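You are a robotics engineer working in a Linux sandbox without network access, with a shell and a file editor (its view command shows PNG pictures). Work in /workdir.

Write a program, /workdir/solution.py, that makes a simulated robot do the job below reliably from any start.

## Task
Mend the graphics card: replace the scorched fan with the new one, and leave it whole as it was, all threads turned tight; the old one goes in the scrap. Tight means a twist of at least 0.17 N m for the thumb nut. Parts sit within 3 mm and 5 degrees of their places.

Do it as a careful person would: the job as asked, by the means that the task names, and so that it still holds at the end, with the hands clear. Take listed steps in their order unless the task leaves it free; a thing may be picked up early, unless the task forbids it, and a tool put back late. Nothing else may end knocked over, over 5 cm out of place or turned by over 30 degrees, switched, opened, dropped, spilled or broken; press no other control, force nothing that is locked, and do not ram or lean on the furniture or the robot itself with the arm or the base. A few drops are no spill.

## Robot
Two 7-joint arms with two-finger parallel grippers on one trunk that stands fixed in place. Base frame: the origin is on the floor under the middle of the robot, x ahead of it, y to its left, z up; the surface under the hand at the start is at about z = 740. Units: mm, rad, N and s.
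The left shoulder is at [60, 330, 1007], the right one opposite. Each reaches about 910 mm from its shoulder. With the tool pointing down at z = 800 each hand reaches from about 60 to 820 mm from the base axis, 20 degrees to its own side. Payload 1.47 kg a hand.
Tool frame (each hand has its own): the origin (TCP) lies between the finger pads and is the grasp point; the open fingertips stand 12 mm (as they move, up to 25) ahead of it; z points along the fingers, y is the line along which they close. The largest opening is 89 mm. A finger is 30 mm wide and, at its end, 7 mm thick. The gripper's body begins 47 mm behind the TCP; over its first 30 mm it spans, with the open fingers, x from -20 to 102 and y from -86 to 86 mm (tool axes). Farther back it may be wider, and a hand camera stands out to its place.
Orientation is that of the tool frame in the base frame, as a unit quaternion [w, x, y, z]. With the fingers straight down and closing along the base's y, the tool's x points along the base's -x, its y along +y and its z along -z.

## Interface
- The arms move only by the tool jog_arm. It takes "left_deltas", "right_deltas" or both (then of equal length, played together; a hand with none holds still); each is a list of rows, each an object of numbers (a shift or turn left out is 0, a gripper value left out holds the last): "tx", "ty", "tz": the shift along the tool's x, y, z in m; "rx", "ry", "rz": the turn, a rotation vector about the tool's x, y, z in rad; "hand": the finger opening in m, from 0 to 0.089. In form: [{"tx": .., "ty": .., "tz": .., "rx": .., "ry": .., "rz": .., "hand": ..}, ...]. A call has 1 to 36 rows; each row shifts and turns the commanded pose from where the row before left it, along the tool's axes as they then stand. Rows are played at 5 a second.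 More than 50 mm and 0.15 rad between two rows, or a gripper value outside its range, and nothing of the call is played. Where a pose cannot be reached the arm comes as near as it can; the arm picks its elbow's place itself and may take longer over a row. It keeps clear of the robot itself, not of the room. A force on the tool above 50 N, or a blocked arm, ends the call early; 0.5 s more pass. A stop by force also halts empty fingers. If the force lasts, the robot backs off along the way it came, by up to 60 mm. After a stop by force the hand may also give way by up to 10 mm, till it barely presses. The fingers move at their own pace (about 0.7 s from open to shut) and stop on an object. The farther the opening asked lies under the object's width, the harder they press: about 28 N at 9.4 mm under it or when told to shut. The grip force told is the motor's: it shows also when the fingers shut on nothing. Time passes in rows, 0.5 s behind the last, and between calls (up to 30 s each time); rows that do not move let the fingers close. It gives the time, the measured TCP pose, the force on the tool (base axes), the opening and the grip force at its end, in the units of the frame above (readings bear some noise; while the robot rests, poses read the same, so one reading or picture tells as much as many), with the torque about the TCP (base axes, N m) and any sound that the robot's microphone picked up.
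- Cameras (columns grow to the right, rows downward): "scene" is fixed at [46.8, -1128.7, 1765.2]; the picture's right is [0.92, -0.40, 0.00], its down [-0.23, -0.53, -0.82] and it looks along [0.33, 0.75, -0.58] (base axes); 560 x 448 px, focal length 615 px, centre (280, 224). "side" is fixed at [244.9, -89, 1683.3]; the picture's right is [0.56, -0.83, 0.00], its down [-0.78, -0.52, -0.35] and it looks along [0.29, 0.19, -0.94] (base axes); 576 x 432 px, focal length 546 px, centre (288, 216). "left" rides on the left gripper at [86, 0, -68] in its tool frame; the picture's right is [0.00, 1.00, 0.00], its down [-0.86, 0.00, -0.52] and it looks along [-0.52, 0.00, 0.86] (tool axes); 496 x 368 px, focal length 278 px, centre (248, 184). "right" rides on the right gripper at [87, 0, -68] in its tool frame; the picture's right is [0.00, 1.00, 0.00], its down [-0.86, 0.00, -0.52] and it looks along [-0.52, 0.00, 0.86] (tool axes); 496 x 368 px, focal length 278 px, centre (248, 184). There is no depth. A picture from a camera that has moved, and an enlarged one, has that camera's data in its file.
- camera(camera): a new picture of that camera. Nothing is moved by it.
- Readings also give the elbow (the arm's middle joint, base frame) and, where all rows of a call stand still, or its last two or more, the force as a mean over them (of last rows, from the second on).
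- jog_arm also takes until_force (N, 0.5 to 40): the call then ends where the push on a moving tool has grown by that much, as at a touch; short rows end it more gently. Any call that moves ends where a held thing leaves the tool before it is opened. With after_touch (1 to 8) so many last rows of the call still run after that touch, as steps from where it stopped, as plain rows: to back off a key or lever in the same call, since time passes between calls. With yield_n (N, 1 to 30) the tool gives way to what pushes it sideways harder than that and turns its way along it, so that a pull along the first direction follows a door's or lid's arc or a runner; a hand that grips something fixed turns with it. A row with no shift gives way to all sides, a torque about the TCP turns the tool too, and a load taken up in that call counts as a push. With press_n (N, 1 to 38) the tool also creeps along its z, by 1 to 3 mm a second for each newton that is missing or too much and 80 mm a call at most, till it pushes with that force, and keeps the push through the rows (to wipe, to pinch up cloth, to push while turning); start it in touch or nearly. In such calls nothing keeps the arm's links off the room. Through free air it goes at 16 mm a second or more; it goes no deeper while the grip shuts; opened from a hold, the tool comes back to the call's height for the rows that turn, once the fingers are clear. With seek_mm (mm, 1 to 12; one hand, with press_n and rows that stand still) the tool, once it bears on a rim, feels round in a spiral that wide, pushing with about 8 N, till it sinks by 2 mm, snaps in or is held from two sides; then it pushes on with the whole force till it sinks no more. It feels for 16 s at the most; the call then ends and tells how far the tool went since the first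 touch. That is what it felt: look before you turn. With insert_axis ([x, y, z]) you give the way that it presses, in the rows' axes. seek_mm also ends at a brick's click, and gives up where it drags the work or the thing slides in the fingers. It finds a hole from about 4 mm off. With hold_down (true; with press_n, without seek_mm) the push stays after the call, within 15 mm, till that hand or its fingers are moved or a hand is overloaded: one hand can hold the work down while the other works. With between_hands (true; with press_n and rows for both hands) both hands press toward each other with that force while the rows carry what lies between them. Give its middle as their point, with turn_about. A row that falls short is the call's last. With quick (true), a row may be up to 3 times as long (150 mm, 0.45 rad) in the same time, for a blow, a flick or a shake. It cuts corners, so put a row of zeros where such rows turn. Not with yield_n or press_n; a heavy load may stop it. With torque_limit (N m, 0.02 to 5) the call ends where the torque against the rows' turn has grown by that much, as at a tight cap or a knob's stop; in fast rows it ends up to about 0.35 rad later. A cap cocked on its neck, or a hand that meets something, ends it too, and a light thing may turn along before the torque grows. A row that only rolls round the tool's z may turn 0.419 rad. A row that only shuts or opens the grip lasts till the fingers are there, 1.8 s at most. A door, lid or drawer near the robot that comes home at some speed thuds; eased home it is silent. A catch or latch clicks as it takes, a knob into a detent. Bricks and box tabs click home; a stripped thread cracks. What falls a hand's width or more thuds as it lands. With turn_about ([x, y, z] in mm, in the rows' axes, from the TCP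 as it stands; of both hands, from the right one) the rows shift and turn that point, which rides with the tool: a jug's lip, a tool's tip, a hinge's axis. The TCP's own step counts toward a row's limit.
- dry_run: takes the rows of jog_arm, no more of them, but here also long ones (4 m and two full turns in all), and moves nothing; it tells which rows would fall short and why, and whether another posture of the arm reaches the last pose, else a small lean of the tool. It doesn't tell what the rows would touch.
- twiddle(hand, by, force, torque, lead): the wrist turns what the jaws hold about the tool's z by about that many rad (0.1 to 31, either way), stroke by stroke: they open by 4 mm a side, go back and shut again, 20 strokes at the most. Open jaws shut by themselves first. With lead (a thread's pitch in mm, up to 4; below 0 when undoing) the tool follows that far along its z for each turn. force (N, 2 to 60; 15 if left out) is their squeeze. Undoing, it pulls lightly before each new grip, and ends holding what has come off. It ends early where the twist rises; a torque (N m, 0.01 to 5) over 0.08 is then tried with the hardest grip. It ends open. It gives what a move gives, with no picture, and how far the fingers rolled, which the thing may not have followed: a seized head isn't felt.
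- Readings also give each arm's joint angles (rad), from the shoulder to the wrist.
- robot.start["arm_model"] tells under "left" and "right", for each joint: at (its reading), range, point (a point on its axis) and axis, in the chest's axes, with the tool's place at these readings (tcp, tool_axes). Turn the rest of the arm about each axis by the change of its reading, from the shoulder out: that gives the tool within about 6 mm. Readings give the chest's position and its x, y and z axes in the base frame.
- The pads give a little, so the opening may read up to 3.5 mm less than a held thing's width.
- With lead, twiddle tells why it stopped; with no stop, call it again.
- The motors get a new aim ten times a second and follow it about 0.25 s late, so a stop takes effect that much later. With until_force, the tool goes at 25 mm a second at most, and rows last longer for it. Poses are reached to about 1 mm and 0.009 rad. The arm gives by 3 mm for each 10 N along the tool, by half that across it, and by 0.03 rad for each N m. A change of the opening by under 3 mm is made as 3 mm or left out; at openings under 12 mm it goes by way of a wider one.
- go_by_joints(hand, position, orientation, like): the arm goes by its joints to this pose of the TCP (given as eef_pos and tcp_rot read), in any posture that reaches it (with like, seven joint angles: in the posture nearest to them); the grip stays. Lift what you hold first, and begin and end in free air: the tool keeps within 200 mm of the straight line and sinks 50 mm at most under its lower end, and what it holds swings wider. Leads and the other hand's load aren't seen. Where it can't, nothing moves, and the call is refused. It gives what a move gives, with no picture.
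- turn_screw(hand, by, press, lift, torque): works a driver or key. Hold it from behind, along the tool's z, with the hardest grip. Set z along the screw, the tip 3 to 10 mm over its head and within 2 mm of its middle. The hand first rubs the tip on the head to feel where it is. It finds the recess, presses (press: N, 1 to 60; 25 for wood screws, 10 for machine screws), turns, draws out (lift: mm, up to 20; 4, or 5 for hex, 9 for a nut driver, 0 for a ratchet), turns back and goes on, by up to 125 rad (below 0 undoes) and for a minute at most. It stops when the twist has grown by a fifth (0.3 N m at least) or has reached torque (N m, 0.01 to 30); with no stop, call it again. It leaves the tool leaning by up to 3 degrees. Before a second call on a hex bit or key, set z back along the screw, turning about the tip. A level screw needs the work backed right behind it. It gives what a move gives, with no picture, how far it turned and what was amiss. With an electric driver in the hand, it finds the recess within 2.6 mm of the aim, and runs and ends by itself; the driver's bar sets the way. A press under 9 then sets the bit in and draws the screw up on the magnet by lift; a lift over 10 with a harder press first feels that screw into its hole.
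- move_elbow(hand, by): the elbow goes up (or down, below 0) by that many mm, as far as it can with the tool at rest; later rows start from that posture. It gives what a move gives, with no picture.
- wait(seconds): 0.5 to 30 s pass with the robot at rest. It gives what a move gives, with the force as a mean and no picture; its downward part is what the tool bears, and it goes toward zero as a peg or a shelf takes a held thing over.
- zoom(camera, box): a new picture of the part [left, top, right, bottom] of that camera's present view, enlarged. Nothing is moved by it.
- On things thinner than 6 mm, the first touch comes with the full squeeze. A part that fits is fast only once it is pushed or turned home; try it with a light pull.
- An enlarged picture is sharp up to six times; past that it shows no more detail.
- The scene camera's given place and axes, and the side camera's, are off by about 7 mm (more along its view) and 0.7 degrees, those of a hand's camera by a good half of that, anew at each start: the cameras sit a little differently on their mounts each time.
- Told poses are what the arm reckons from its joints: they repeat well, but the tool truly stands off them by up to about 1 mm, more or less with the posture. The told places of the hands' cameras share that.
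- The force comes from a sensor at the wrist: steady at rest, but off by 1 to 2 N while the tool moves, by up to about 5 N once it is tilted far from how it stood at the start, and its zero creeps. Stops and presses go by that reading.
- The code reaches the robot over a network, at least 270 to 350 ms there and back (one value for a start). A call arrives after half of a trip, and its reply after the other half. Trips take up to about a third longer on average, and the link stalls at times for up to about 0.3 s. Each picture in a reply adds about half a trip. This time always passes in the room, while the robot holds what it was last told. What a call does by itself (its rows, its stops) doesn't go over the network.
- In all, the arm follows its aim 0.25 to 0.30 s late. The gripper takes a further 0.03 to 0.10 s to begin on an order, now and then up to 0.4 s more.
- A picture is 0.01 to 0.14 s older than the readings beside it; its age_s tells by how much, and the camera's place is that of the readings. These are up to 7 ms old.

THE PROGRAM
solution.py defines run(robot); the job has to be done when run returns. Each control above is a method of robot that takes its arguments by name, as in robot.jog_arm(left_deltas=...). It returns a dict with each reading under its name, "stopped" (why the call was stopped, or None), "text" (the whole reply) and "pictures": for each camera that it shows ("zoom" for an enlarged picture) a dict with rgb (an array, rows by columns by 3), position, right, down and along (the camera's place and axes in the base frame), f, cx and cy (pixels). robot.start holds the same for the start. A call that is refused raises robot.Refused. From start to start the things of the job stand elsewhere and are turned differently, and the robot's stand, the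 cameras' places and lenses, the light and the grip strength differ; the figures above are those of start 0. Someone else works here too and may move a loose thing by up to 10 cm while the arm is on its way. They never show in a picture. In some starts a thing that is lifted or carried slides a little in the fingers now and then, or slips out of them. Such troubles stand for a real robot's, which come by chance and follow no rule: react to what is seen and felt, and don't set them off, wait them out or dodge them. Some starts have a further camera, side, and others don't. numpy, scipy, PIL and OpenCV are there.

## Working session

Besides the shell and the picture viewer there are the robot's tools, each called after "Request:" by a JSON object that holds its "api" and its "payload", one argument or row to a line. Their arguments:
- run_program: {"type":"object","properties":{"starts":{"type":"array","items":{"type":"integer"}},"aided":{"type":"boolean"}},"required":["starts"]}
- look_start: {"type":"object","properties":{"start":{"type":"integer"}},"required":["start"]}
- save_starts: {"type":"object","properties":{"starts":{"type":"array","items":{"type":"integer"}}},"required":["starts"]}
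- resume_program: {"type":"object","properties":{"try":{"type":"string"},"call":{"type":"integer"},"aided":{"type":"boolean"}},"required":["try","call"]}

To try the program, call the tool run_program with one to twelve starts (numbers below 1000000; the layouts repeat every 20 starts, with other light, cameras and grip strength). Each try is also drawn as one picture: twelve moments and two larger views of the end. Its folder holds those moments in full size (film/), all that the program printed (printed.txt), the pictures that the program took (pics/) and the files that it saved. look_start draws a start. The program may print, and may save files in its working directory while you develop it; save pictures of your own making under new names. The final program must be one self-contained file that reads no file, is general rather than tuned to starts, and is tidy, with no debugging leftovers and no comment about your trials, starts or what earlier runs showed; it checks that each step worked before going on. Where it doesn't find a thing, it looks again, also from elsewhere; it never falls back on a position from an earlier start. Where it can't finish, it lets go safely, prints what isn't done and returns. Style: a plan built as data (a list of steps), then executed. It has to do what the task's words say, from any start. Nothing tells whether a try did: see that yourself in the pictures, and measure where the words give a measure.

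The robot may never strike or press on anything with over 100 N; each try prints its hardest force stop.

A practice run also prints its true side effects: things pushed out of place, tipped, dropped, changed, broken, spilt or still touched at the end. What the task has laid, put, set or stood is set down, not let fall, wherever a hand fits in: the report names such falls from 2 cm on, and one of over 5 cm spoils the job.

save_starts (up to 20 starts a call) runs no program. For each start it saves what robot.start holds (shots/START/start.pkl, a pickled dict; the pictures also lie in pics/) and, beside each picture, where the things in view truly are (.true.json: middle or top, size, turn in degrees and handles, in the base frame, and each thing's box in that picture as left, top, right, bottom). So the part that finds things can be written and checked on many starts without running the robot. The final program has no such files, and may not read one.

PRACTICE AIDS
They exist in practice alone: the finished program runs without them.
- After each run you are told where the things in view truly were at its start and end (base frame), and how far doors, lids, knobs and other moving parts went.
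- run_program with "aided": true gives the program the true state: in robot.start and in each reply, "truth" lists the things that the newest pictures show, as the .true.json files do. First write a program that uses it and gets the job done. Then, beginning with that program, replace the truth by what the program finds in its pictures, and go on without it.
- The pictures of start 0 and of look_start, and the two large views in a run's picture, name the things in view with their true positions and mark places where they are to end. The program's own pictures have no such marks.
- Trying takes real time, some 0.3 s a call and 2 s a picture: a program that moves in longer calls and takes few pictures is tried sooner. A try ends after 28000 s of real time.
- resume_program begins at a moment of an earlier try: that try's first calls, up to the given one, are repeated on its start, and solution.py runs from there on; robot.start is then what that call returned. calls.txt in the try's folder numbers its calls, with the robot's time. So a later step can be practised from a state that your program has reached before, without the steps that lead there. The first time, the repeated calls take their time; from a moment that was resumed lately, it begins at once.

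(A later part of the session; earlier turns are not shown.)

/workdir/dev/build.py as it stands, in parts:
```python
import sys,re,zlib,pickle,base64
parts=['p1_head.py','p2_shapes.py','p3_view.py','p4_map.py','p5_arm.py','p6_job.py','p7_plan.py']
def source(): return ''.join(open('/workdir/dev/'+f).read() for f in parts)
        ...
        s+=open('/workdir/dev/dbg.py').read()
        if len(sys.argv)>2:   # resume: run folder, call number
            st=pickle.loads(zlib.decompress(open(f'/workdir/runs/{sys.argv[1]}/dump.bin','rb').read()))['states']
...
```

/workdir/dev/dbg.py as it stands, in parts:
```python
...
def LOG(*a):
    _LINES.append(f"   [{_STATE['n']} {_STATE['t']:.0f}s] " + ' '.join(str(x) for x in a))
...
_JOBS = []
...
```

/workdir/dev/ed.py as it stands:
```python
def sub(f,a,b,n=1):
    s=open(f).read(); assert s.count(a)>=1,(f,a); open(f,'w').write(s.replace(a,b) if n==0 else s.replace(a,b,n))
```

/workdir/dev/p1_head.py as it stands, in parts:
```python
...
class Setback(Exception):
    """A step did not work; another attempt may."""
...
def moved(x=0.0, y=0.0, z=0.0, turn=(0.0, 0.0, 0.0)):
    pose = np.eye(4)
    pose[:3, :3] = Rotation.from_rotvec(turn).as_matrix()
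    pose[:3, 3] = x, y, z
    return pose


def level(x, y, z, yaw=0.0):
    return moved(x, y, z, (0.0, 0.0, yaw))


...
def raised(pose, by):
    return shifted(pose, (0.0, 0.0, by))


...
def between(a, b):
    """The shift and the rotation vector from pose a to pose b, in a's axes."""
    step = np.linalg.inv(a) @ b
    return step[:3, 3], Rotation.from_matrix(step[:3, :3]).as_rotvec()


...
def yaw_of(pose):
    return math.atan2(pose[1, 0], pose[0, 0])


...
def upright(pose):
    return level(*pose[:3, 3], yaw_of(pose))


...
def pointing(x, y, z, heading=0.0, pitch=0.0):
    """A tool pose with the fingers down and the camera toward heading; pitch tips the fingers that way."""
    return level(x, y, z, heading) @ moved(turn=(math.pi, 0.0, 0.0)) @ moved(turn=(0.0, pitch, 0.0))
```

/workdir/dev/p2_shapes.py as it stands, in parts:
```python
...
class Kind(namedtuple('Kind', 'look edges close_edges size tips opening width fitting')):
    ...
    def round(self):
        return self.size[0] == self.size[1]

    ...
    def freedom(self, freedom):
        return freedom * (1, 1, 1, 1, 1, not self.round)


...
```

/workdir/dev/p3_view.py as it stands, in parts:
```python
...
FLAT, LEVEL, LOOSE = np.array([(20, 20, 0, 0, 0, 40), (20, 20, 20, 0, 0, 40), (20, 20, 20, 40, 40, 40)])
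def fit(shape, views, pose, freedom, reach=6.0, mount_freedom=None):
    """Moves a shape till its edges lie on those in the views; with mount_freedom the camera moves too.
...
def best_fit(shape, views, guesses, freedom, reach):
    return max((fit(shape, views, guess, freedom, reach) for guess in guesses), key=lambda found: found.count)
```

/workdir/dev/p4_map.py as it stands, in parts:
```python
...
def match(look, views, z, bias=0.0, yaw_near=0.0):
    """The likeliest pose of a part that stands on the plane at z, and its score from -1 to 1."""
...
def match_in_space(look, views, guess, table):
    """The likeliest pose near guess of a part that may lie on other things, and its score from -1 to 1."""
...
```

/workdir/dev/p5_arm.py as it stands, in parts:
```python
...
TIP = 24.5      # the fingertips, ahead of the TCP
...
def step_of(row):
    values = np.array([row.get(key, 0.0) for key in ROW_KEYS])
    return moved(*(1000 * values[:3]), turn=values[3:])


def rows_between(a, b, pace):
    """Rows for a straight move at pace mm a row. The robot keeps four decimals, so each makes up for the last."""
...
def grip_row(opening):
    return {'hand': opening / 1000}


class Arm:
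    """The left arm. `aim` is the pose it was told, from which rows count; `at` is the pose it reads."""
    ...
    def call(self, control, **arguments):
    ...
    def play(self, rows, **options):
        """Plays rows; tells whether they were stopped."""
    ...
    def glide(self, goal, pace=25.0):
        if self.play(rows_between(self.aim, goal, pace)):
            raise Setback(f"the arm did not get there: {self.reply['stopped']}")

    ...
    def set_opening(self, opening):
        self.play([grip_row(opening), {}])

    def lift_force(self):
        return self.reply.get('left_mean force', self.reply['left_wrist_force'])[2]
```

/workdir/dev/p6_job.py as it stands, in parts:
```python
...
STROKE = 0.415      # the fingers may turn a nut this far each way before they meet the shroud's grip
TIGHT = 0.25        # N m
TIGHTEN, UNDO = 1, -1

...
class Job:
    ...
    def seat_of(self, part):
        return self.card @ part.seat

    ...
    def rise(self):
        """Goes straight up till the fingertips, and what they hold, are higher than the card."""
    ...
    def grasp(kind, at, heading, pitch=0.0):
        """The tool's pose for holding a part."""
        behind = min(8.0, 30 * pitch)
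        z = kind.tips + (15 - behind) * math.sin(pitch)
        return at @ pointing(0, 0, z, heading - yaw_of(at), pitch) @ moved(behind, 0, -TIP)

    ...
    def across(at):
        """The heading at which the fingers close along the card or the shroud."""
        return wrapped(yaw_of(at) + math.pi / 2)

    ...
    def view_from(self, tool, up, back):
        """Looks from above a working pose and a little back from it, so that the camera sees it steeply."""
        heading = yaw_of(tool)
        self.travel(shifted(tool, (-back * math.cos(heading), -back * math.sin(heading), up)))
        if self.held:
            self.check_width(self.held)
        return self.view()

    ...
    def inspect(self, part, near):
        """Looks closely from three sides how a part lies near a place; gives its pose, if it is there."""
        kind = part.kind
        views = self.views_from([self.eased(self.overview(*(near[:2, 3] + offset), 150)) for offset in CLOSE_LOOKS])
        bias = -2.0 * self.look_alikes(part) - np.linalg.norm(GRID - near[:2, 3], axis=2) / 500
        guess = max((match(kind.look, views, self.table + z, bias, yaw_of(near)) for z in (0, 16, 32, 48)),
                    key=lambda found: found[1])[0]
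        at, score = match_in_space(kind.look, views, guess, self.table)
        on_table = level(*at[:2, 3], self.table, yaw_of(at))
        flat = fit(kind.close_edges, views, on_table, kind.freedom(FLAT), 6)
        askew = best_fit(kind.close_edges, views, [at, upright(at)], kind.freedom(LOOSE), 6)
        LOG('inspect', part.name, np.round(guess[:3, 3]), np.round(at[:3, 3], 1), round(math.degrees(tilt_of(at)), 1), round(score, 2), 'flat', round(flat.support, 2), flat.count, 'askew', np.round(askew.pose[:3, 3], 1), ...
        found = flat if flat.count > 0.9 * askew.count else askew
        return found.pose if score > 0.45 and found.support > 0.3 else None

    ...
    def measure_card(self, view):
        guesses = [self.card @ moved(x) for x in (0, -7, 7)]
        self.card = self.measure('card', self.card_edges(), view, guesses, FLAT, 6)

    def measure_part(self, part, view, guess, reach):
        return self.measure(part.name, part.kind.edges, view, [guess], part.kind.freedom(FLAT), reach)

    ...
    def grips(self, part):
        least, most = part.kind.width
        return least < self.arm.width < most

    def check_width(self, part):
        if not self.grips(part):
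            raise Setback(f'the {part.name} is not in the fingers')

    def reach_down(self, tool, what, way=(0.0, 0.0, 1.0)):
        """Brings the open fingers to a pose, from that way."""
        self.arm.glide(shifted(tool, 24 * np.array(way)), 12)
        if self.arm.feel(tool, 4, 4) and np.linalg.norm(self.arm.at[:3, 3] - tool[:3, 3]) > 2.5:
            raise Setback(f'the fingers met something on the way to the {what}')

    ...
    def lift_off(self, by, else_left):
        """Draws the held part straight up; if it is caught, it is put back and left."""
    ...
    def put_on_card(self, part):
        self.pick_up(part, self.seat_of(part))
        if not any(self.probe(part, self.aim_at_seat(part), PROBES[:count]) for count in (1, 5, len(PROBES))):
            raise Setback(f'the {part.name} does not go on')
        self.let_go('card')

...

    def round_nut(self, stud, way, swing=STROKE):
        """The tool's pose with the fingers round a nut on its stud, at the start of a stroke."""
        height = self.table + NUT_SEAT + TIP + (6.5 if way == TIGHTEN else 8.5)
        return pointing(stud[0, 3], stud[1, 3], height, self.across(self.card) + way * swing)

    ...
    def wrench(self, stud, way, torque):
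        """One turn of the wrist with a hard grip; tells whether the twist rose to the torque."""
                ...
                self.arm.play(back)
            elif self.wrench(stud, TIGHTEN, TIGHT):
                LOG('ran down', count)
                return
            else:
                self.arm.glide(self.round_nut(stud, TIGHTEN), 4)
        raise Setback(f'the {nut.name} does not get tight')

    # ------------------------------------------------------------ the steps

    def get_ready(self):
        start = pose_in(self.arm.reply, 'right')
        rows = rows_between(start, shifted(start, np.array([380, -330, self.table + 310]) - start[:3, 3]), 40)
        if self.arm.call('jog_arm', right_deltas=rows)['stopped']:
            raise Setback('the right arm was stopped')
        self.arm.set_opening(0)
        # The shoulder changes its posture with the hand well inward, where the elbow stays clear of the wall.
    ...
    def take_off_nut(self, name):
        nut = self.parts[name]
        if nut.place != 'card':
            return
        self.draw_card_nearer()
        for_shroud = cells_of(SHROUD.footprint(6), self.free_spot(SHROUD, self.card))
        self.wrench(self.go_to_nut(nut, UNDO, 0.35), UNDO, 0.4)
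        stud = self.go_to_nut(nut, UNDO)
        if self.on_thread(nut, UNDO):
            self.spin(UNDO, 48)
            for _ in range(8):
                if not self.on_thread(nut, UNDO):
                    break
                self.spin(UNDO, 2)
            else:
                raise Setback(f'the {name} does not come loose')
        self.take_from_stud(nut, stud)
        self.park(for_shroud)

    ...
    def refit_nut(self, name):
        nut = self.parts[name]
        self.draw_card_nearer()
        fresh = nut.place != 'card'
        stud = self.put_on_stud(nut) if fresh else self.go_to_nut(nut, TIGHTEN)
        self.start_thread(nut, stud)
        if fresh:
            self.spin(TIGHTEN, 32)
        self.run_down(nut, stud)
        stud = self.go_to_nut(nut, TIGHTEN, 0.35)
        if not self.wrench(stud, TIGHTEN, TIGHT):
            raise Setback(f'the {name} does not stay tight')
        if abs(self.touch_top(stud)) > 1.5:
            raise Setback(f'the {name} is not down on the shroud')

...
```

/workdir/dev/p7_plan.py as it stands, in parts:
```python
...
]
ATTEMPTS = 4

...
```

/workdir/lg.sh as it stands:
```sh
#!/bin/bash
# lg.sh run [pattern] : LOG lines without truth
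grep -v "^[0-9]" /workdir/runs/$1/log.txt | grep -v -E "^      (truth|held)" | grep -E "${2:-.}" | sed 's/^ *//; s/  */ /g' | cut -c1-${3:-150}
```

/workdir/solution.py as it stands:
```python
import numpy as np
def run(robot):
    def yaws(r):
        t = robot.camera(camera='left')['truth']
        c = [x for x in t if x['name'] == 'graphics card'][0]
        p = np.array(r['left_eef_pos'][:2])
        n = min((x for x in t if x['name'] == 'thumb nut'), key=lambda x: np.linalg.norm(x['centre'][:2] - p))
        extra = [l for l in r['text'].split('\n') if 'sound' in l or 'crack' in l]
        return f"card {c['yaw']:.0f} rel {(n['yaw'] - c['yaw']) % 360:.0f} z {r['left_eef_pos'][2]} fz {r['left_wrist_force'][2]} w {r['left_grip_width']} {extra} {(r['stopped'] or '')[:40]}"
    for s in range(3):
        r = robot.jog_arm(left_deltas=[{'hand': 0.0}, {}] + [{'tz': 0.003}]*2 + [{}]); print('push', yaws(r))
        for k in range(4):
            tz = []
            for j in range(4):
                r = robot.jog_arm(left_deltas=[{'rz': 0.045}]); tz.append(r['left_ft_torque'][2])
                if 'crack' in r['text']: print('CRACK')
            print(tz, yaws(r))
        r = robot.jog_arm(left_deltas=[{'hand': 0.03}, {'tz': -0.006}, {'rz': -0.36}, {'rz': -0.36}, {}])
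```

View /workdir/t.png

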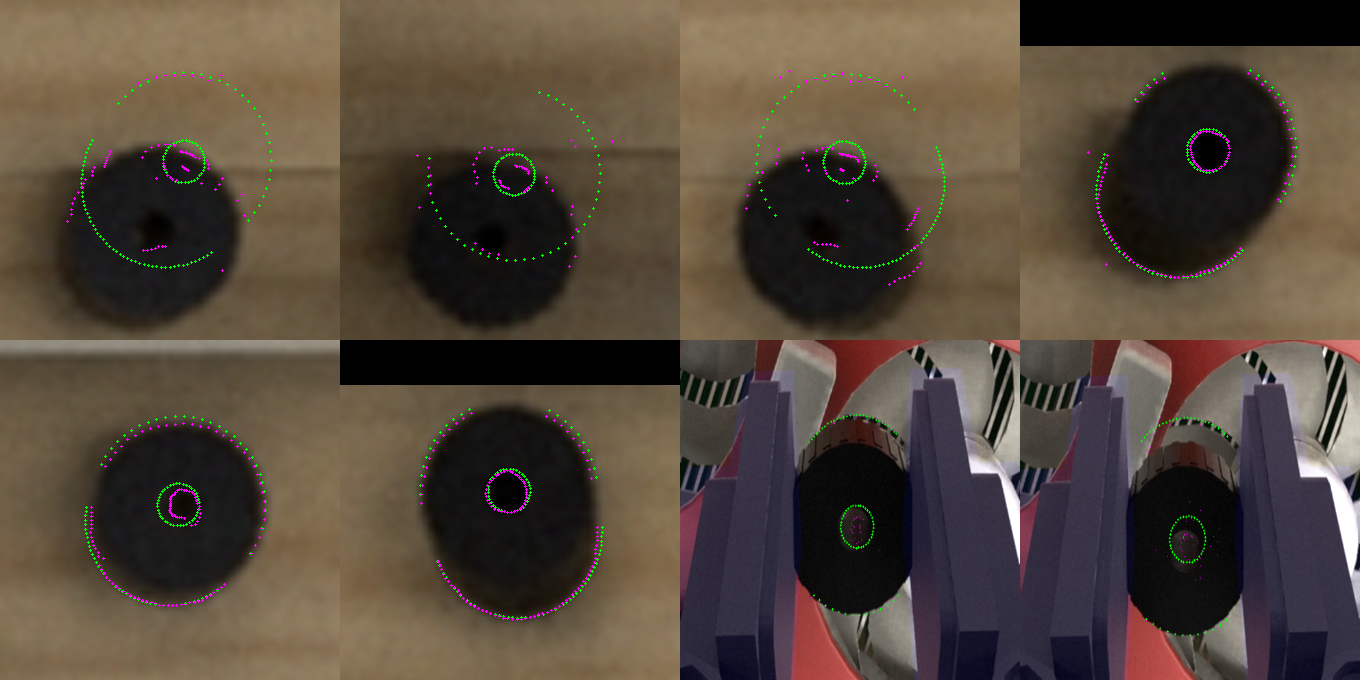

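```bash
cd /workdir/dev && python3 - <<'EOF'
from ed import sub
import re
s=open('p6_job.py').read()
a=s.index("    def round_nut(self, stud, way, swing=STROKE):"); b=s.index("    # ------------------------------------------------------------ the steps")
s=s[:a]+'''    def round_nut(self, stud, way):
        """The tool's pose with the fingers round a nut on its stud, at the start of a stroke."""
        height = self.table + NUT_SEAT + TIP + (6.5 if way == TIGHTEN else 8.5)
        return pointing(stud[0, 3], stud[1, 3], height, self.across(self.card) + way * STROKE)

    def go_to_nut(self, nut, way):
        """Looks where a nut stands on the card, and brings the open fingers down round it."""
        self.rise()
        self.arm.set_opening(30)
        view = self.view_from(self.grasp(NUT, self.seat_of(nut), self.across(self.card)), 35, 38)
        self.measure_card(view)
        stud = self.measure_part(nut, view, self.seat_of(nut), 4)
        self.reach_down(self.round_nut(stud, way), nut.name)
        return stud

    @staticmethod
    def stroke(way, push=0.0):
        """Rows that grip the nut, push by that many mm and turn it, and rows that let go and turn back."""
        down, up = ([{'tz': push / 1000}], [{'tz': -push / 1000}]) if push else ([], [])
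        return ([grip_row(0)] + down + [{'rz': way * STROKE}] * 2 + [{}],
                [grip_row(30)] + up + [{'rz': -way * STROKE}] * 2 + [{}])

    def spin(self, way, strokes, push=0.0):
        forth, back = self.stroke(way, push)
        at_once = 36 // len(forth + back)
        for done in range(0, strokes, at_once):
            if self.arm.play((forth + back) * min(at_once, strokes - done)):
                raise Setback('the fingers were stopped at the nut')

    def on_thread(self, nut, way):
        """Makes one stroke and pulls lightly; if the thread does not hold the nut, the fingers keep it."""
        forth, back = self.stroke(way)
        self.arm.play(forth + [{}] * 3)
        self.check_width(nut)
        self.arm.play([{}] * 3)
        before = self.arm.lift_force()
        self.arm.play([{'tz': -0.002}, {}, {}, {}, {}])
        pull = before - self.arm.lift_force()
        LOG('pull', round(pull, 2), self.arm.width, np.round(self.arm.at[:3, 3] - self.arm.aim[:3, 3], 2), 'grip', self.arm.reply['left_finger_force'])
        self.arm.play([{'tz': 0.002}] + (back if pull > 1.4 else []))
        return pull > 1.4

    def take_from_stud(self, nut, stud):
        self.held, nut.place = nut, 'hand'
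        self.hold = np.linalg.inv(self.arm.at) @ raised(stud, THREAD_TOP - NUT_SEAT)
        self.lift_off(13, 'card')

    def put_on_stud(self, nut):
        self.put_on_card(nut)
        stud = level(*nut.at[:2, 3], self.table + NUT_SEAT)
        self.arm.glide(self.round_nut(stud, TIGHTEN), 4)
        return stud

    def start_thread(self, nut, stud):
        for _ in range(3):
            self.spin(TIGHTEN, 6, 0.6)
            if self.on_thread(nut, TIGHTEN):
                return
            self.arm.play(self.stroke(TIGHTEN)[1])
        self.arm.set_opening(0)
        self.take_from_stud(nut, stud)
        raise Setback(f'the {nut.name} does not take the thread')

    def turn_tight(self, nut, stud):
        """One stroke in small steps, reading the twist after each; tells whether it rose to TIGHT."""
        self.arm.set_opening(30)
        self.arm.glide(self.round_nut(stud, TIGHTEN), 4)
        idle = self.arm.twist()
        self.arm.play([grip_row(0), {}, {'tz': PUSH / 1000}])
        self.check_width(nut)
        twists = [0.0, 0.0]
        while len(twists) < 20 and np.mean(twists[-3:]) < TIGHT:
            self.arm.play([{'rz': STROKE / 9}])
            twists.append(self.arm.twist() - idle)
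        LOG('twists', np.round(twists[2:], 2), self.arm.reply['left_wrist_force'], self.arm.width)
        self.arm.play([grip_row(30), {'tz': -PUSH / 1000}, {}])
        return np.mean(twists[-3:]) >= TIGHT

    def run_down(self, nut, stud):
        forth, back = self.stroke(TIGHTEN, PUSH)
        for stroke in range(70):
            stopped = self.arm.play(forth, torque_limit=0.1)
            self.check_width(nut)
            if not stopped:
                self.arm.play(back)
            elif self.turn_tight(nut, stud):
                LOG('ran down', stroke)
                return
            else:
                self.arm.glide(self.round_nut(stud, TIGHTEN), 4)
        raise Setback(f'the {nut.name} does not get tight')

'''+s[b:]
open('p6_job.py','w').write(s)
sub('p6_job.py','''        self.wrench(self.go_to_nut(nut, UNDO, 0.35), UNDO, 0.4)
        stud = self.go_to_nut(nut, UNDO)
        if self.on_thread(nut, UNDO):
            self.spin(UNDO, 48)
''','''        stud = self.go_to_nut(nut, UNDO)
        self.spin(UNDO, 2, PUSH)
        if self.on_thread(nut, UNDO):
            self.spin(UNDO, 47)
''')
sub('p6_job.py','''        fresh = nut.place != 'card'
        stud = self.put_on_stud(nut) if fresh else self.go_to_nut(nut, TIGHTEN)
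        self.start_thread(nut, stud)
        if fresh:
            self.spin(TIGHTEN, 32)
        self.run_down(nut, stud)
        stud = self.go_to_nut(nut, TIGHTEN, 0.35)
        if not self.wrench(stud, TIGHTEN, TIGHT):
''','''        if nut.place != 'card':
            self.start_thread(nut, self.put_on_stud(nut))
        self.run_down(nut, self.go_to_nut(nut, TIGHTEN))
        stud = self.go_to_nut(nut, TIGHTEN)
        if not self.turn_tight(nut, stud):
''')
sub('p6_job.py','''TIGHT = 0.25        # N m
''','''TIGHT = 0.24        # N m
PUSH = 4.0          # a push this deep presses the card on the table, so that it does not turn along
''')
sub('p5_arm.py','''    def lift_force(self):''','''    def twist(self):
        return self.reply['left_ft_torque'][2]

    def lift_force(self):''')
sub('p7_plan.py','ATTEMPTS = 4','ATTEMPTS = 6')
EOF
grep -n "wrench\|twiddle" p*.py
```

```text
(no output)
```

```bash
cd /workdir/dev && python3 - <<'EOF'
from ed import sub
sub('p6_job.py','''        if nut.place != 'card':
            self.start_thread(nut, self.put_on_stud(nut))
        self.run_down(nut, self.go_to_nut(nut, TIGHTEN))
''','''        if nut.place == 'card':
            stud = self.go_to_nut(nut, TIGHTEN)
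        else:
            stud = self.put_on_stud(nut)
            self.start_thread(nut, stud)
        self.run_down(nut, stud)
''')
sub('p6_job.py','''        guess = max((match(kind.look, views, self.table + z, bias, yaw_of(near)) for z in (0, 16, 32, 48)),
                    key=lambda found: found[1])[0]
        at, score = match_in_space(kind.look, views, guess, self.table)
        on_table = level(*at[:2, 3], self.table, yaw_of(at))
        flat = fit(kind.close_edges, views, on_table, kind.freedom(FLAT), 6)
        askew = best_fit(kind.close_edges, views, [at, upright(at)], kind.freedom(LOOSE), 6)
''','''        guesses = [match(kind.look, views, self.table + z, bias, yaw_of(near)) for z in (0, 16, 32, 48)]
        guess = max(guesses, key=lambda found: found[1])[0]
        at, score = match_in_space(kind.look, views, guess, self.table)
        flat = fit(kind.close_edges, views, guesses[0][0], kind.freedom(FLAT), 6)
        askew = best_fit(kind.close_edges, views, [at, upright(at), guess], kind.freedom(LOOSE), 6)
''')
open('gym.py','w').write('''

# ---------------------------------------------------------------- drop practice
_G = {'rng': None, 'left': 6, 'busy': False}
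_play, _fly = Arm.play, Arm.fly
def _maybe_drop(arm, rows):
    job = _JOBS[-1]
    if _G['rng'] is None:
        _G['rng'] = np.random.default_rng(int(np.asarray(arm.robot.start['pictures']['left']['rgb'], np.int64).sum()) + SEED)
    if _G['busy'] or not job.held or not _G['left'] or not job.grips(job.held): return
    length = sum(np.linalg.norm(step_of(r)[:3, 3]) for r in rows)
    if length < 3 or _G['rng'].random() > min(0.3, 0.003 * length + 0.02) * WEIGHT.get(job.held.name.split()[-1], 1): return
    k = _G['rng'].integers(len(rows))
    rows = [dict(r) for r in rows[:k + 3]]
    rows[k]['hand'] = (arm.width + 10) / 1000
    _G['busy'] = True; _G['left'] -= 1
    try:
        _play(arm, rows + [{}], until_force=4) if rows[0].get('tz', 0) > 0.0005 and length < 60 else _play(arm, rows + [{}])
        _play(arm, [grip_row(0), {}])
    finally: _G['busy'] = False
    r = arm.call('camera', camera='scene'); r2 = arm.call('camera', camera='left')
    name = {'old fan': 'scorched fan', 'new fan': 'fan', 'shroud': 'fan shroud'}.get(job.held.name, 'thumb nut')
    ts = [t for t in r.get('truth', []) + r2.get('truth', []) if t['name'] == name]
    here = (arm.at @ job.hold)[:3, 3]
    t = min(ts, key=lambda t: np.linalg.norm(t['centre'][:2] - here[:2])) if ts else {}
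    LOG('DROP', job.held.name, 'from', np.round(here), 'card', np.round(between(job.card, moved(*here))[0]), 'to', t.get('centre'), 'tilt', t.get('tilt'), 'width', arm.width)
    if arm.width < 3: raise Setback('dropped')
    raise Setback('dropped and caught')
def _gplay(self, rows, **o):
    _maybe_drop(self, rows)
    return _play(self, rows, **o)
def _gfly(self, goal, floor=None, branch=1):
    _maybe_drop(self, rows_between(self.aim, goal, 35))
    return _fly(self, goal, floor, branch)
Arm.play, Arm.fly = _gplay, _gfly
ATTEMPTS = 8
''')
sub('build.py','''        if len(sys.argv)>2:   # resume''','''        if sys.argv[1:2]==['gym']:
            s+=f"SEED = {sys.argv[2]}\\nWEIGHT = {sys.argv[3] if len(sys.argv)>3 else '{}'}\\n"+open('/workdir/dev/gym.py').read()
        elif len(sys.argv)>2:   # resume''')
EOF
python3 build.py gym 0
```

```text
built 1487 lines
```

Request:
{"api": "run_program", "payload": {
  "starts": [71,72,73,74,75,76],
  "aided": true
}}

```text
start 71: the program ran to its end; ended at 740 s after 322 calls; force stops 0; side effects: none; picture: runs/039_start71/film.png
truly, at the start (base frame, mm): graphics card middle [486.0, 151.0, 769.0], turned -88.0 degrees; fan shroud middle [488.0, 150.0, 784.0], turned -88.0 degrees; fan middle [497.0, 357.0, 750.0], turned -125.0 degrees; fan middle [489.0, 103.0, 778.0], turned -88.0 degrees; thumb nut middle [446.0, 148.0, 794.0], turned -88.0 degrees; thumb nut middle [530.0, 151.0, 794.0], turned -88.0 degrees; scorched fan middle [486.0, 197.0, 778.0], turned -88.0 degrees; scrap top [440.0, -59.0, 744.0], turned 101.0 degrees; scrap tray middle [440.0, -59.0, 750.0], turned -79.0 degrees; key switch middle [470.0, -165.0, 748.0], turned -90.0 degrees; key switch middle [520.0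, -165.0, 748.0], turned -90.0 degrees; key switch middle [570.0, -165.0, 748.0], turned -90.0 degrees; key switch middle [470.0, -215.0, 748.0], turned -90.0 degrees; key switch middle [520.0, -215.0, 748.0], turned -90.0 degrees; key switch middle [570.0, -215.0, 748.0], turned -90.0 degrees; gold knob middle [625.0, -190.0, 748.0], turned -90.0 degrees
truly, at the end (base frame, mm): graphics card middle [483.0, 152.0, 769.0], turned -86.0 degrees; fan shroud middle [632.0, 147.0, 758.0], turned -90.0 degrees; fan middle [481.0, 198.0, 778.0], turned -145.0 degrees; fan middle [488.0, 105.0, 778.0], turned -87.0 degrees; thumb nut middle [374.0, 148.0, 748.0], turned -2.0 degrees; thumb nut middle [542.0, -4.0, 748.0], turned -5.0 degrees; scorched fan middle [442.0, -58.0, 754.0], turned -118.0 degrees; scrap top [440.0, -59.0, 744.0], turned 101.0 degrees; keypad circuit board middle [380.0, -265.0, 763.0], turned -90.0 degrees; switch plate middle [380.0, -435.0, 756.0], turned -90.0 degrees; plate rest middle [380.0, -435.0, 747.0], turned -90.0 degrees; macro pad case middle [523.0, -350.0, 750.0], turned -90.0 degrees; key switch middle [470.0, -215.0, 748.0], turned -90.0 degrees; key switch middle [520.0, -215.0, 748.0], turned -90.0 degrees; key switch middle [470.0, -165.0, 748.0], turned -90.0 degrees; key switch middle [520.0, -165.0, 748.0], turned -90.0 degrees
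While trying to take off the shroud: dropped.
While trying to put the scorched fan in the scrap: dropped.
While trying to fit the new fan: dropped.
While trying to fit the new fan: dropped.
While trying to fit the new fan: go_by_joints was refused: it found no way there; nothing moved.
While trying to fit the new fan: go_by_joints was refused: it found no way there; nothing moved.
While trying to fit the new fan: go_by_joints was refused: it found no way there; nothing moved.
While trying to fit the new fan: go_by_joints was refused: it found no way there; nothing moved.
While trying to fit the new fan: go_by_joints was refused: it found no way there; nothing moved.
While trying to fit the new fan: go_by_joints was refused: it found no way there; nothing moved.
Not done: fit the new fan; put the shroud back; screw the near thumb nut tight; screw the far thumb nut tight; see that the scorched fan still lies in the scrap; take the hand away.

start 72: the program ran to its end; ended at 154 s after 108 calls; force stops 0; side effects: none; picture: runs/039_start72/film.png
truly, at the start (base frame, mm): graphics card middle [569.0, 144.0, 769.0], turned -91.0 degrees; fan shroud middle [571.0, 143.0, 784.0], turned -91.0 degrees; fan middle [407.0, 196.0, 750.0], turned 61.0 degrees; fan middle [570.0, 96.0, 778.0], turned -91.0 degrees; thumb nut middle [529.0, 144.0, 794.0], turned -91.0 degrees; thumb nut middle [613.0, 143.0, 794.0], turned -91.0 degrees; scorched fan middle [572.0, 190.0, 778.0], turned -91.0 degrees; scrap top [395.0, 9.0, 744.0], turned 172.0 degrees; scrap tray middle [395.0, 9.0, 750.0], turned -8.0 degrees; key switch middle [470.0, -215.0, 748.0], turned -90.0 degrees; key switch middle [420.0, -215.0, 748.0], turned -90.0 degrees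; key switch middle [520.0, -215.0, 748.0], turned -90.0 degrees; key switch middle [470.0, -265.0, 748.0], turned -90.0 degrees; key switch middle [420.0, -265.0, 748.0], turned -90.0 degrees; gold knob middle [575.0, -240.0, 748.0], turned -90.0 degrees; key switch middle [520.0, -265.0, 748.0], turned -90.0 degrees
truly, at the end (base frame, mm): graphics card middle [569.0, 144.0, 769.0], turned -91.0 degrees; fan shroud middle [571.0, 143.0, 784.0], turned -91.0 degrees; fan middle [407.0, 196.0, 750.0], turned 61.0 degrees; fan middle [570.0, 96.0, 778.0], turned -91.0 degrees; thumb nut middle [529.0, 144.0, 794.0], turned -91.0 degrees; thumb nut middle [613.0, 143.0, 794.0], turned -91.0 degrees; scorched fan middle [572.0, 190.0, 778.0], turned -91.0 degrees; scrap top [395.0, 9.0, 744.0], turned 172.0 degrees; keypad circuit board middle [330.0, -315.0, 763.0], turned -90.0 degrees; board rest middle [330.0, -315.0, 747.0], turned -90.0 degrees; key switch middle [420.0, -265.0, 748.0], turned -90.0 degrees; macro pad case middle [473.0, -400.0, 750.0], turned -90.0 degrees; key switch middle [470.0, -265.0, 748.0], turned -90.0 degrees; key switch middle [420.0, -215.0, 748.0], turned -90.0 degrees; switch plate middle [330.0, -485.0, 756.0], turned -90.0 degrees; key switch middle [470.0, -215.0, 748.0], turned -90.0 degrees
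While trying to find the new fan: go_by_joints was refused: it found no way there; nothing moved.
While trying to find the new fan: go_by_joints was refused: it found no way there; nothing moved.
While trying to find the new fan: go_by_joints was refused: it found no way there; nothing moved.
While trying to find the new fan: go_by_joints was refused: it found no way there; nothing moved.
While trying to find the new fan: go_by_joints was refused: it found no way there; nothing moved.
While trying to find the new fan: go_by_joints was refused: it found no way there; nothing moved.
While trying to find the new fan: go_by_joints was refused: it found no way there; nothing moved.
While trying to find the new fan: go_by_joints was refused: it found no way there; nothing moved.
Not done: find the new fan; take off the near thumb nut; take off the far thumb nut; take off the shroud; put the scorched fan in the scrap; fit the new fan; put the shroud back; screw the near thumb nut tight; screw the far thumb nut tight; see that the scorched fan still lies in the scrap; take the hand away.

start 73: the program ran to its end; ended at 656 s after 283 calls; force stops 0; side effects: none; picture: runs/039_start73/film.png
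truly, at the start (base frame, mm): graphics card middle [545.0, 125.0, 769.0], turned -109.0 degrees; fan shroud middle [547.0, 123.0, 784.0], turned -109.0 degrees; fan middle [705.0, 91.0, 750.0], turned 173.0 degrees; fan middle [531.0, 79.0, 778.0], turned -109.0 degrees; thumb nut middle [507.0, 137.0, 794.0], turned -109.0 degrees; thumb nut middle [586.0, 109.0, 794.0], turned -109.0 degrees; scorched fan middle [562.0, 168.0, 778.0], turned -109.0 degrees; scrap top [521.0, -88.0, 744.0], turned 87.0 degrees; scrap tray middle [521.0, -88.0, 750.0], turned -93.0 degrees; key switch middle [570.0, -215.0, 748.0], turned -90.0 degrees; key switch middle [620.0, -215.0, 748.0], turned -90.0 degrees; key switch middle [570.0, -265.0, 748.0], turned -90.0 degrees; key switch middle [670.0, -215.0, 748.0], turned -90.0 degrees; key switch middle [620.0, -265.0, 748.0], turned -90.0 degrees; keypad circuit board middle [480.0, -315.0, 763.0], turned -90.0 degrees; key switch middle [670.0, -265.0, 748.0], turned -90.0 degrees
truly, at the end (base frame, mm): graphics card middle [544.0, 128.0, 769.0], turned -108.0 degrees; fan shroud middle [704.0, 260.0, 758.0], turned -79.0 degrees; fan middle [569.0, 155.0, 785.0], turned 180.0 degrees; fan middle [531.0, 82.0, 778.0], turned -108.0 degrees; thumb nut middle [447.0, 174.0, 748.0], turned 6.0 degrees; thumb nut middle [632.0, 36.0, 748.0], turned -4.0 degrees; scorched fan middle [522.0, -88.0, 754.0], turned -133.0 degrees; scrap top [521.0, -88.0, 744.0], turned 87.0 degrees; keypad circuit board middle [480.0, -315.0, 763.0], turned -90.0 degrees; switch plate middle [480.0, -485.0, 756.0], turned -90.0 degrees; plate rest middle [480.0, -485.0, 747.0], turned -90.0 degrees; key switch middle [570.0, -265.0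, 748.0], turned -90.0 degrees; key switch middle [570.0, -215.0, 748.0], turned -90.0 degrees; key switch middle [620.0, -265.0, 748.0], turned -90.0 degrees; macro pad case middle [623.0, -400.0, 750.0], turned -90.0 degrees; key switch middle [620.0, -215.0, 748.0], turned -90.0 degrees
While trying to take off the far thumb nut: dropped.
While trying to fit the new fan: dropped.
While trying to fit the new fan: go_by_joints was refused: it found no way there; nothing moved.
While trying to fit the new fan: go_by_joints was refused: it found no way there; nothing moved.
While trying to fit the new fan: go_by_joints was refused: it found no way there; nothing moved.
While trying to fit the new fan: go_by_joints was refused: it found no way there; nothing moved.
While trying to fit the new fan: go_by_joints was refused: it found no way there; nothing moved.
While trying to fit the new fan: go_by_joints was refused: it found no way there; nothing moved.
While trying to fit the new fan: go_by_joints was refused: it found no way there; nothing moved.
Not done: fit the new fan; put the shroud back; screw the near thumb nut tight; screw the far thumb nut tight; see that the scorched fan still lies in the scrap; take the hand away.

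start 74: the program ran to its end; ended at 1082 s after 480 calls; force stops 0; side effects: none; picture: runs/039_start74/film.png
truly, at the start (base frame, mm): graphics card middle [642.0, 97.0, 769.0], turned -87.0 degrees; fan shroud middle [644.0, 96.0, 784.0], turned -87.0 degrees; fan middle [651.0, 325.0, 750.0], turned 64.0 degrees; fan middle [646.0, 49.0, 778.0], turned -87.0 degrees; thumb nut middle [602.0, 94.0, 794.0], turned -87.0 degrees; thumb nut middle [686.0, 98.0, 794.0], turned -87.0 degrees; scorched fan middle [641.0, 143.0, 778.0], turned -87.0 degrees; scrap top [562.0, -125.0, 744.0], turned 90.0 degrees; scrap tray middle [562.0, -125.0, 750.0], turned -90.0 degrees; keypad circuit board middle [480.0, -315.0, 763.0], turned -90.0 degrees; key switch middle [570.0, -215.0, 748.0], turned -90.0 degrees; key switch middle [570.0, -265.0, 748.0], turned -90.0 degrees; key switch middle [620.0, -215.0, 748.0], turned -90.0 degrees; key switch middle [620.0, -265.0, 748.0], turned -90.0 degrees
truly, at the end (base frame, mm): graphics card middle [651.0, 97.0, 769.0], turned -87.0 degrees; fan shroud middle [653.0, 97.0, 784.0], turned -88.0 degrees; fan middle [651.0, 144.0, 778.0], turned 46.0 degrees; fan middle [654.0, 50.0, 778.0], turned -91.0 degrees; thumb nut middle [611.0, 95.0, 794.0], turned -79.0 degrees; thumb nut middle [681.0, 58.0, 791.0], turned -61.0 degrees; scorched fan middle [562.0, -124.0, 754.0], turned -111.0 degrees; scrap top [562.0, -125.0, 744.0], turned 90.0 degrees; keypad circuit board middle [480.0, -315.0, 763.0], turned -90.0 degrees; switch plate middle [480.0, -485.0, 756.0], turned -90.0 degrees; plate rest middle [480.0, -485.0, 747.0], turned -90.0 degrees; key switch middle [570.0, -265.0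, 748.0], turned -90.0 degrees; key switch middle [570.0, -215.0, 748.0], turned -90.0 degrees; key switch middle [620.0, -265.0, 748.0], turned -90.0 degrees; macro pad case middle [622.0, -400.0, 750.0], turned -90.0 degrees; key switch middle [620.0, -215.0, 748.0], turned -90.0 degrees
While trying to screw the near thumb nut tight: the arm did not get there: None.
While trying to screw the far thumb nut tight: dropped.
While trying to screw the far thumb nut tight: dropped.
While trying to screw the far thumb nut tight: the fingers met something on the way to the far nut.
While trying to screw the far thumb nut tight: go_by_joints was refused: it found no way there; nothing moved.
While trying to screw the far thumb nut tight: the fingers met something on the way to the far nut.
While trying to screw the far thumb nut tight: the fingers met something on the way to the far nut.
While trying to screw the far thumb nut tight: go_by_joints was refused: it found no way there; nothing moved.
While trying to screw the far thumb nut tight: go_by_joints was refused: it found no way there; nothing moved.
Not done: screw the far thumb nut tight; see that the scorched fan still lies in the scrap; take the hand away.

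start 75: the program ran to its end; ended at 566 s after 318 calls; force stops 0; side effects: none; picture: runs/039_start75/film.png
truly, at the start (base frame, mm): graphics card middle [562.0, 205.0, 769.0], turned -89.0 degrees; fan shroud middle [564.0, 204.0, 784.0], turned -89.0 degrees; fan middle [625.0, 404.0, 750.0], turned -174.0 degrees; fan middle [564.0, 157.0, 778.0], turned -89.0 degrees; thumb nut middle [522.0, 204.0, 794.0], turned -89.0 degrees; thumb nut middle [606.0, 205.0, 794.0], turned -89.0 degrees; scorched fan middle [563.0, 251.0, 778.0], turned -89.0 degrees; scrap top [717.0, 42.0, 744.0], turned 93.0 degrees; key switch middle [620.0, -115.0, 748.0], turned -90.0 degrees; key switch middle [670.0, -115.0, 748.0], turned -90.0 degrees; scrap tray middle [717.0, 42.0, 750.0], turned -87.0 degrees; key switch middle [620.0, -165.0, 748.0], turned -90.0 degrees; key switch middle [670.0, -165.0, 748.0], turned -90.0 degrees; key switch middle [720.0, -115.0, 748.0], turned -90.0 degrees; keypad circuit board middle [530.0, -215.0, 763.0], turned -90.0 degrees; key switch middle [720.0, -165.0, 748.0], turned -90.0 degrees
truly, at the end (base frame, mm): graphics card middle [560.0, 205.0, 769.0], turned -88.0 degrees; fan shroud middle [562.0, 204.0, 784.0], turned -87.0 degrees; fan middle [625.0, 404.0, 750.0], turned -174.0 degrees; fan middle [564.0, 158.0, 778.0], turned -88.0 degrees; thumb nut middle [506.0, 325.0, 750.0], turned -36.0 degrees; thumb nut middle [604.0, 206.0, 794.0], turned -87.0 degrees; scorched fan middle [560.0, 252.0, 778.0], turned -89.0 degrees; scrap top [717.0, 42.0, 744.0], turned 93.0 degrees; switch plate middle [530.0, -385.0, 756.0], turned -90.0 degrees; plate rest middle [530.0, -385.0,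 747.0], turned -90.0 degrees; keypad circuit board middle [530.0, -215.0, 763.0], turned -90.0 degrees; key switch middle [620.0, -165.0, 748.0], turned -90.0 degrees; macro pad case middle [673.0, -300.0, 750.0], turned -90.0 degrees; scrap tray middle [717.0, 42.0, 750.0], turned -87.0 degrees; key switch middle [620.0, -115.0, 748.0], turned -90.0 degrees
While trying to take off the near thumb nut: dropped.
While trying to take off the near thumb nut: the fingers met something on the way to the near nut.
While trying to take off the near thumb nut: go_by_joints was refused: it found no way there; nothing moved.
While trying to take off the near thumb nut: go_by_joints was refused: it found no way there; nothing moved.
While trying to take off the near thumb nut: go_by_joints was refused: it found no way there; nothing moved.
While trying to take off the near thumb nut: go_by_joints was refused: it found no way there; nothing moved.
While trying to take off the near thumb nut: go_by_joints was refused: it found no way there; nothing moved.
While trying to take off the near thumb nut: go_by_joints was refused: it found no way there; nothing moved.
Not done: take off the near thumb nut; take off the far thumb nut; take off the shroud; put the scorched fan in the scrap; fit the new fan; put the shroud back; screw the near thumb nut tight; screw the far thumb nut tight; see that the scorched fan still lies in the scrap; take the hand away.

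start 76: the program ran to its end; ended at 553 s after 216 calls; force stops 0; side effects: none; picture: runs/039_start76/film.png
truly, at the start (base frame, mm): graphics card middle [433.0, 198.0, 769.0], turned -92.0 degrees; fan shroud middle [435.0, 197.0, 784.0], turned -92.0 degrees; fan middle [593.0, 220.0, 750.0], turned -111.0 degrees; fan middle [433.0, 150.0, 778.0], turned -92.0 degrees; thumb nut middle [393.0, 199.0, 794.0], turned -92.0 degrees; thumb nut middle [477.0, 195.0, 794.0], turned -92.0 degrees; scorched fan middle [437.0, 244.0, 778.0], turned -92.0 degrees; scrap top [622.0, 58.0, 744.0], turned 142.0 degrees; key switch middle [520.0, -115.0, 748.0], turned -90.0 degrees; key switch middle [570.0, -115.0, 748.0], turned -90.0 degrees; scrap tray middle [622.0, 58.0, 750.0], turned -38.0 degrees; key switch middle [520.0, -165.0, 748.0], turned -90.0 degrees; key switch middle [620.0, -115.0, 748.0], turned -90.0 degrees; key switch middle [570.0, -165.0, 748.0], turned -90.0 degrees; keypad circuit board middle [430.0, -215.0, 763.0], turned -90.0 degrees; key switch middle [620.0, -165.0, 748.0], turned -90.0 degrees
truly, at the end (base frame, mm): graphics card middle [431.0, 199.0, 769.0], turned -93.0 degrees; fan shroud middle [433.0, 199.0, 784.0], turned -93.0 degrees; fan middle [593.0, 220.0, 750.0], turned -111.0 degrees; fan middle [430.0, 151.0, 778.0], turned -94.0 degrees; thumb nut middle [543.0, 149.0, 748.0], turned 15.0 degrees; thumb nut middle [479.0, 36.0, 750.0], turned -8.0 degrees; scorched fan middle [436.0, 245.0, 778.0], turned -93.0 degrees; scrap top [622.0, 58.0, 744.0], turned 142.0 degrees; switch plate middle [430.0, -385.0, 756.0], turned -90.0 degrees; plate rest middle [430.0, -385.0, 747.0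], turned -90.0 degrees; keypad circuit board middle [430.0, -215.0, 763.0], turned -90.0 degrees; macro pad case middle [572.0, -300.0, 750.0], turned -90.0 degrees; key switch middle [520.0, -165.0, 748.0], turned -90.0 degrees; scrap tray middle [622.0, 58.0, 750.0], turned -38.0 degrees; key switch middle [570.0, -165.0, 748.0], turned -90.0 degrees; key switch middle [520.0, -115.0, 748.0], turned -90.0 degrees
While trying to take off the far thumb nut: dropped.
While trying to take off the far thumb nut: the fingers met something on the way to the far nut.
While trying to take off the far thumb nut: the fingers met something on the way to the far nut.
While trying to take off the far thumb nut: the fingers met something on the way to the far nut.
While trying to take off the far thumb nut: the fingers met something on the way to the far nut.
While trying to take off the far thumb nut: the fingers met something on the way to the far nut.
While trying to take off the far thumb nut: the fingers met something on the way to the far nut.
While trying to take off the far thumb nut: go_by_joints was refused: it found no way there; nothing moved.
Not done: take off the far thumb nut; take off the shroud; put the scorched fan in the scrap; fit the new fan; put the shroud back; screw the near thumb nut tight; screw the far thumb nut tight; see that the scorched fan still lies in the scrap; take the hand away.
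```

```bash
cd /workdir; for s in 71 72 73 74 75 76; do echo "== $s"; ./lg.sh 039_start$s "DROP|inspect|SETBACK|twists|ran down" 175 | uniq -f2 | awk '/refused/{c++; if(c>1) next} /met something/{d++; if(d>1) next} /inspect/{e++; if(e>5) next} {print}'; done
```

```text
== 71
[40 72s] inspect new fan [496. 358. 740.] [497.7 357.4 739.3] 5.9 0.83 flat 0.74 621 askew [497.4 357.4 739.3] 0.4 0.69 654
[116 422s] DROP shroud from [486. 151. 793.] card [-0. 0. 52.] to [486.0, 152.0, 784.0] tilt 0 width 0.0
[116 422s] SETBACK dropped
[125 435s] inspect shroud [486. 152. 756.] [484. 150.6 763.4] 9.4 0.96 flat 0.08 74 askew [485.6 151.8 765.7] 0.3 0.83 327
[163 507s] DROP old fan from [442. -58. 760.] card [206. -58. 19.] to [442.0, -58.0, 754.0] tilt 0 width 0.0
[163 507s] SETBACK dropped
[173 521s] inspect old fan [442. -58. 740.] [443. -56.7 739.8] 2.2 0.74 flat 0.3 210 askew [442.5 -57.2 743.1] 0.3 0.8 310
[191 550s] DROP new fan from [496. 357. 768.] card [-201. 32. 28.] to [497.0, 358.0, 750.0] tilt 0 width 0.0
[191 550s] SETBACK dropped
[201 565s] inspect new fan [496. 358. 740.] [496.9 357.7 740.3] 4.8 0.83 flat 0.79 639 askew [496.7 357.8 739.7] 0.5 0.84 666
[222 598s] DROP new fan from [482. 199. 792.] card [-47. 0. 52.] to [481.0, 198.0, 778.0] tilt 0 width 0.0
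[222 598s] SETBACK dropped
[232 612s] inspect new fan [470. 210. 788.] [491.4 221.2 775.3] 26.0 0.46 flat 0.14 136 askew [486.9 217.9 773.5] 31.0 0.21 176
[238 622s] SETBACK go_by_joints was refused: it found no way there; nothing moved
== 72
[34 60s] SETBACK go_by_joints was refused: it found no way there; nothing moved
== 73
[40 69s] inspect new fan [704. 90. 740.] [704.6 91.1 742.1] 2.5 0.87 flat 0.85 698 askew [704.9 90.7 740.6] 1.0 0.87 693
[106 393s] DROP far nut from [632. 36. 774.] card [ 62. 108. 34.] to [632.0, 36.0, 748.0] tilt 0 width 0.0
[106 393s] SETBACK dropped
[116 407s] inspect far nut [632. 36. 740.] [638.6 29.6 740.8] 35.6 0.92 flat 0.68 283 askew [632. 35.7 739.2] 2.0 0.78 298
[166 500s] DROP new fan from [513. 181. 811.] card [-42. -48. 70.] to [569.0, 155.0, 785.0] tilt 13 width 0.0
[166 500s] SETBACK dropped
[177 515s] inspect new fan [560. 190. 788.] [554.4 198.5 753.9] 23.0 0.42 flat 0.13 131 askew [558.4 198.6 741.6] 27.8 0.2 156
[183 524s] SETBACK go_by_joints was refused: it found no way there; nothing moved
[192 536s] inspect new fan [558. 190. 788.] [553.7 197.5 756.3] 21.4 0.43 flat 0.15 134 askew [557.8 197. 753.9] 23.7 0.18 149
[207 557s] inspect new fan [558. 190. 788.] [558. 208.6 749.4] 33.3 0.45 flat 0.15 128 askew [559.3 208.9 740.1] 34.3 0.15 141
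== 74
[40 71s] inspect new fan [650. 324. 740.] [651.2 324.6 736.8] 4.9 0.87 flat 0.89 697 askew [651. 324.9 739.6] 0.1 0.92 708
[293 807s] SETBACK the arm did not get there: None
[327 858s] twists [ 0.07 0.06 0.03 -0.01 -0.04 0.12 0.14 0.21 0.18 0.13 0.31 0.26
[328 860s] ran down 1
[352 889s] twists [ 0.25 0.23 0.18 0.21 0.16 0.14 0.11 0.06 0.03 0. -0.05 0.11
[369 918s] DROP far nut from [694. 197. 810.] card [-97. 45. 69.] to [706.0, 236.0, 748.0] tilt 0 width 0.0
[369 918s] SETBACK dropped
[378 929s] inspect far nut [706. 236. 740.] [703.7 232.3 740.1] 21.8 0.9 flat 0.34 223 askew [706.6 236.3 739.3] 2.4 0.36 247
[399 962s] DROP far nut from [695. 99. 814.] card [ 0. 42. 74.] to [680.0, 59.0, 791.0] tilt 145 width 0.0
[399 962s] SETBACK dropped
[408 975s] inspect far nut [678. 60. 772.] [675.7 56.6 770.1] 19.3 0.87 flat 0.04 60 askew [681.4 57.2 777.1] 14.8 0.53 208
[412 983s] SETBACK the fingers met something on the way to the far nut
[422 995s] inspect far nut [678. 60. 772.] [674.8 59.4 771.8] 20.1 0.82 flat 0.14 79 askew [673.8 56.8 779.7] 36.4 0.33 203
[424 1000s] SETBACK go_by_joints was refused: it found no way there; nothing moved
[433 1012s] inspect far nut [678. 60. 772.] [675.5 59.6 772.6] 16.8 0.83 flat 0.08 71 askew [682.5 57.6 777.8] 19.2 0.42 175
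== 75
[40 69s] inspect new fan [624. 406. 739.] [624.6 405.5 736.7] 6.2 0.88 flat 0.77 673 askew [624.6 405.7 739.5] 0.7 0.87 698
[72 225s] DROP near nut from [528. 364. 806.] card [-158. -33. 67.] to [506.0, 325.0, 750.0] tilt 47 width 0.0
[72 225s] SETBACK dropped
[81 238s] inspect near nut [508. 326. 739.] [503.9 327.4 735. ] 22.9 0.75 flat 0.42 176 askew [500.9 322.6 744.1] 49.6 0.74 342
[87 251s] SETBACK the fingers met something on the way to the near nut
[98 266s] inspect near nut [618. 188. 755.] [626.5 176.1 739.1] 5.6 0.33 flat 0.17 94 askew [604.4 206.9 782.6] 0.7 0.0 99
[110 281s] inspect near nut [ 688. -332. 771.] [ 694.6 -347.8 747.5] 20.5 0.63 flat 0.12 71 askew [ 697.5 -355.8 742.5] 11.5 0.24 103
[122 300s] SETBACK go_by_joints was refused: it found no way there; nothing moved
[131 312s] inspect near nut [618. 188. 755.] [625.5 178.5 742. ] 3.5 0.33 flat 0.18 112 askew [604.5 206.5 782.3] 0.4 0.0 103
== 76
[40 67s] inspect new fan [594. 220. 740.] [594. 220.2 741. ] 4.1 0.83 flat 0.9 720 askew [593.8 219.5 739.4] 0.3 0.93 729
[106 386s] DROP far nut from [480. 36. 769.] card [159. 51. 29.] to [479.0, 36.0, 750.0] tilt 47 width 0.0
[106 386s] SETBACK dropped
[116 399s] inspect far nut [478. 32. 740.] [486.6 39.7 739.6] 48.5 0.75 flat 0.31 182 askew [482.5 40.8 744.7] 48.0 0.9 368
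[121 409s] SETBACK the fingers met something on the way to the far nut
[131 422s] inspect far nut [478. 32. 740.] [486.3 38.7 739.8] 48.6 0.61 flat 0.39 181 askew [482.4 41. 744.1] 48.1 0.88 352
[146 445s] inspect far nut [478. 32. 740.] [486.4 38.3 740. ] 48.6 0.74 flat 0.38 180 askew [482.4 40.8 744.5] 48.8 0.83 344
[161 468s] inspect far nut [478. 32. 740.] [485.9 38.3 740.3] 48.5 0.71 flat 0.26 165 askew [482.4 40.6 744.7] 47.9 0.9 356
[212 548s] SETBACK go_by_joints was refused: it found no way there; nothing moved
```

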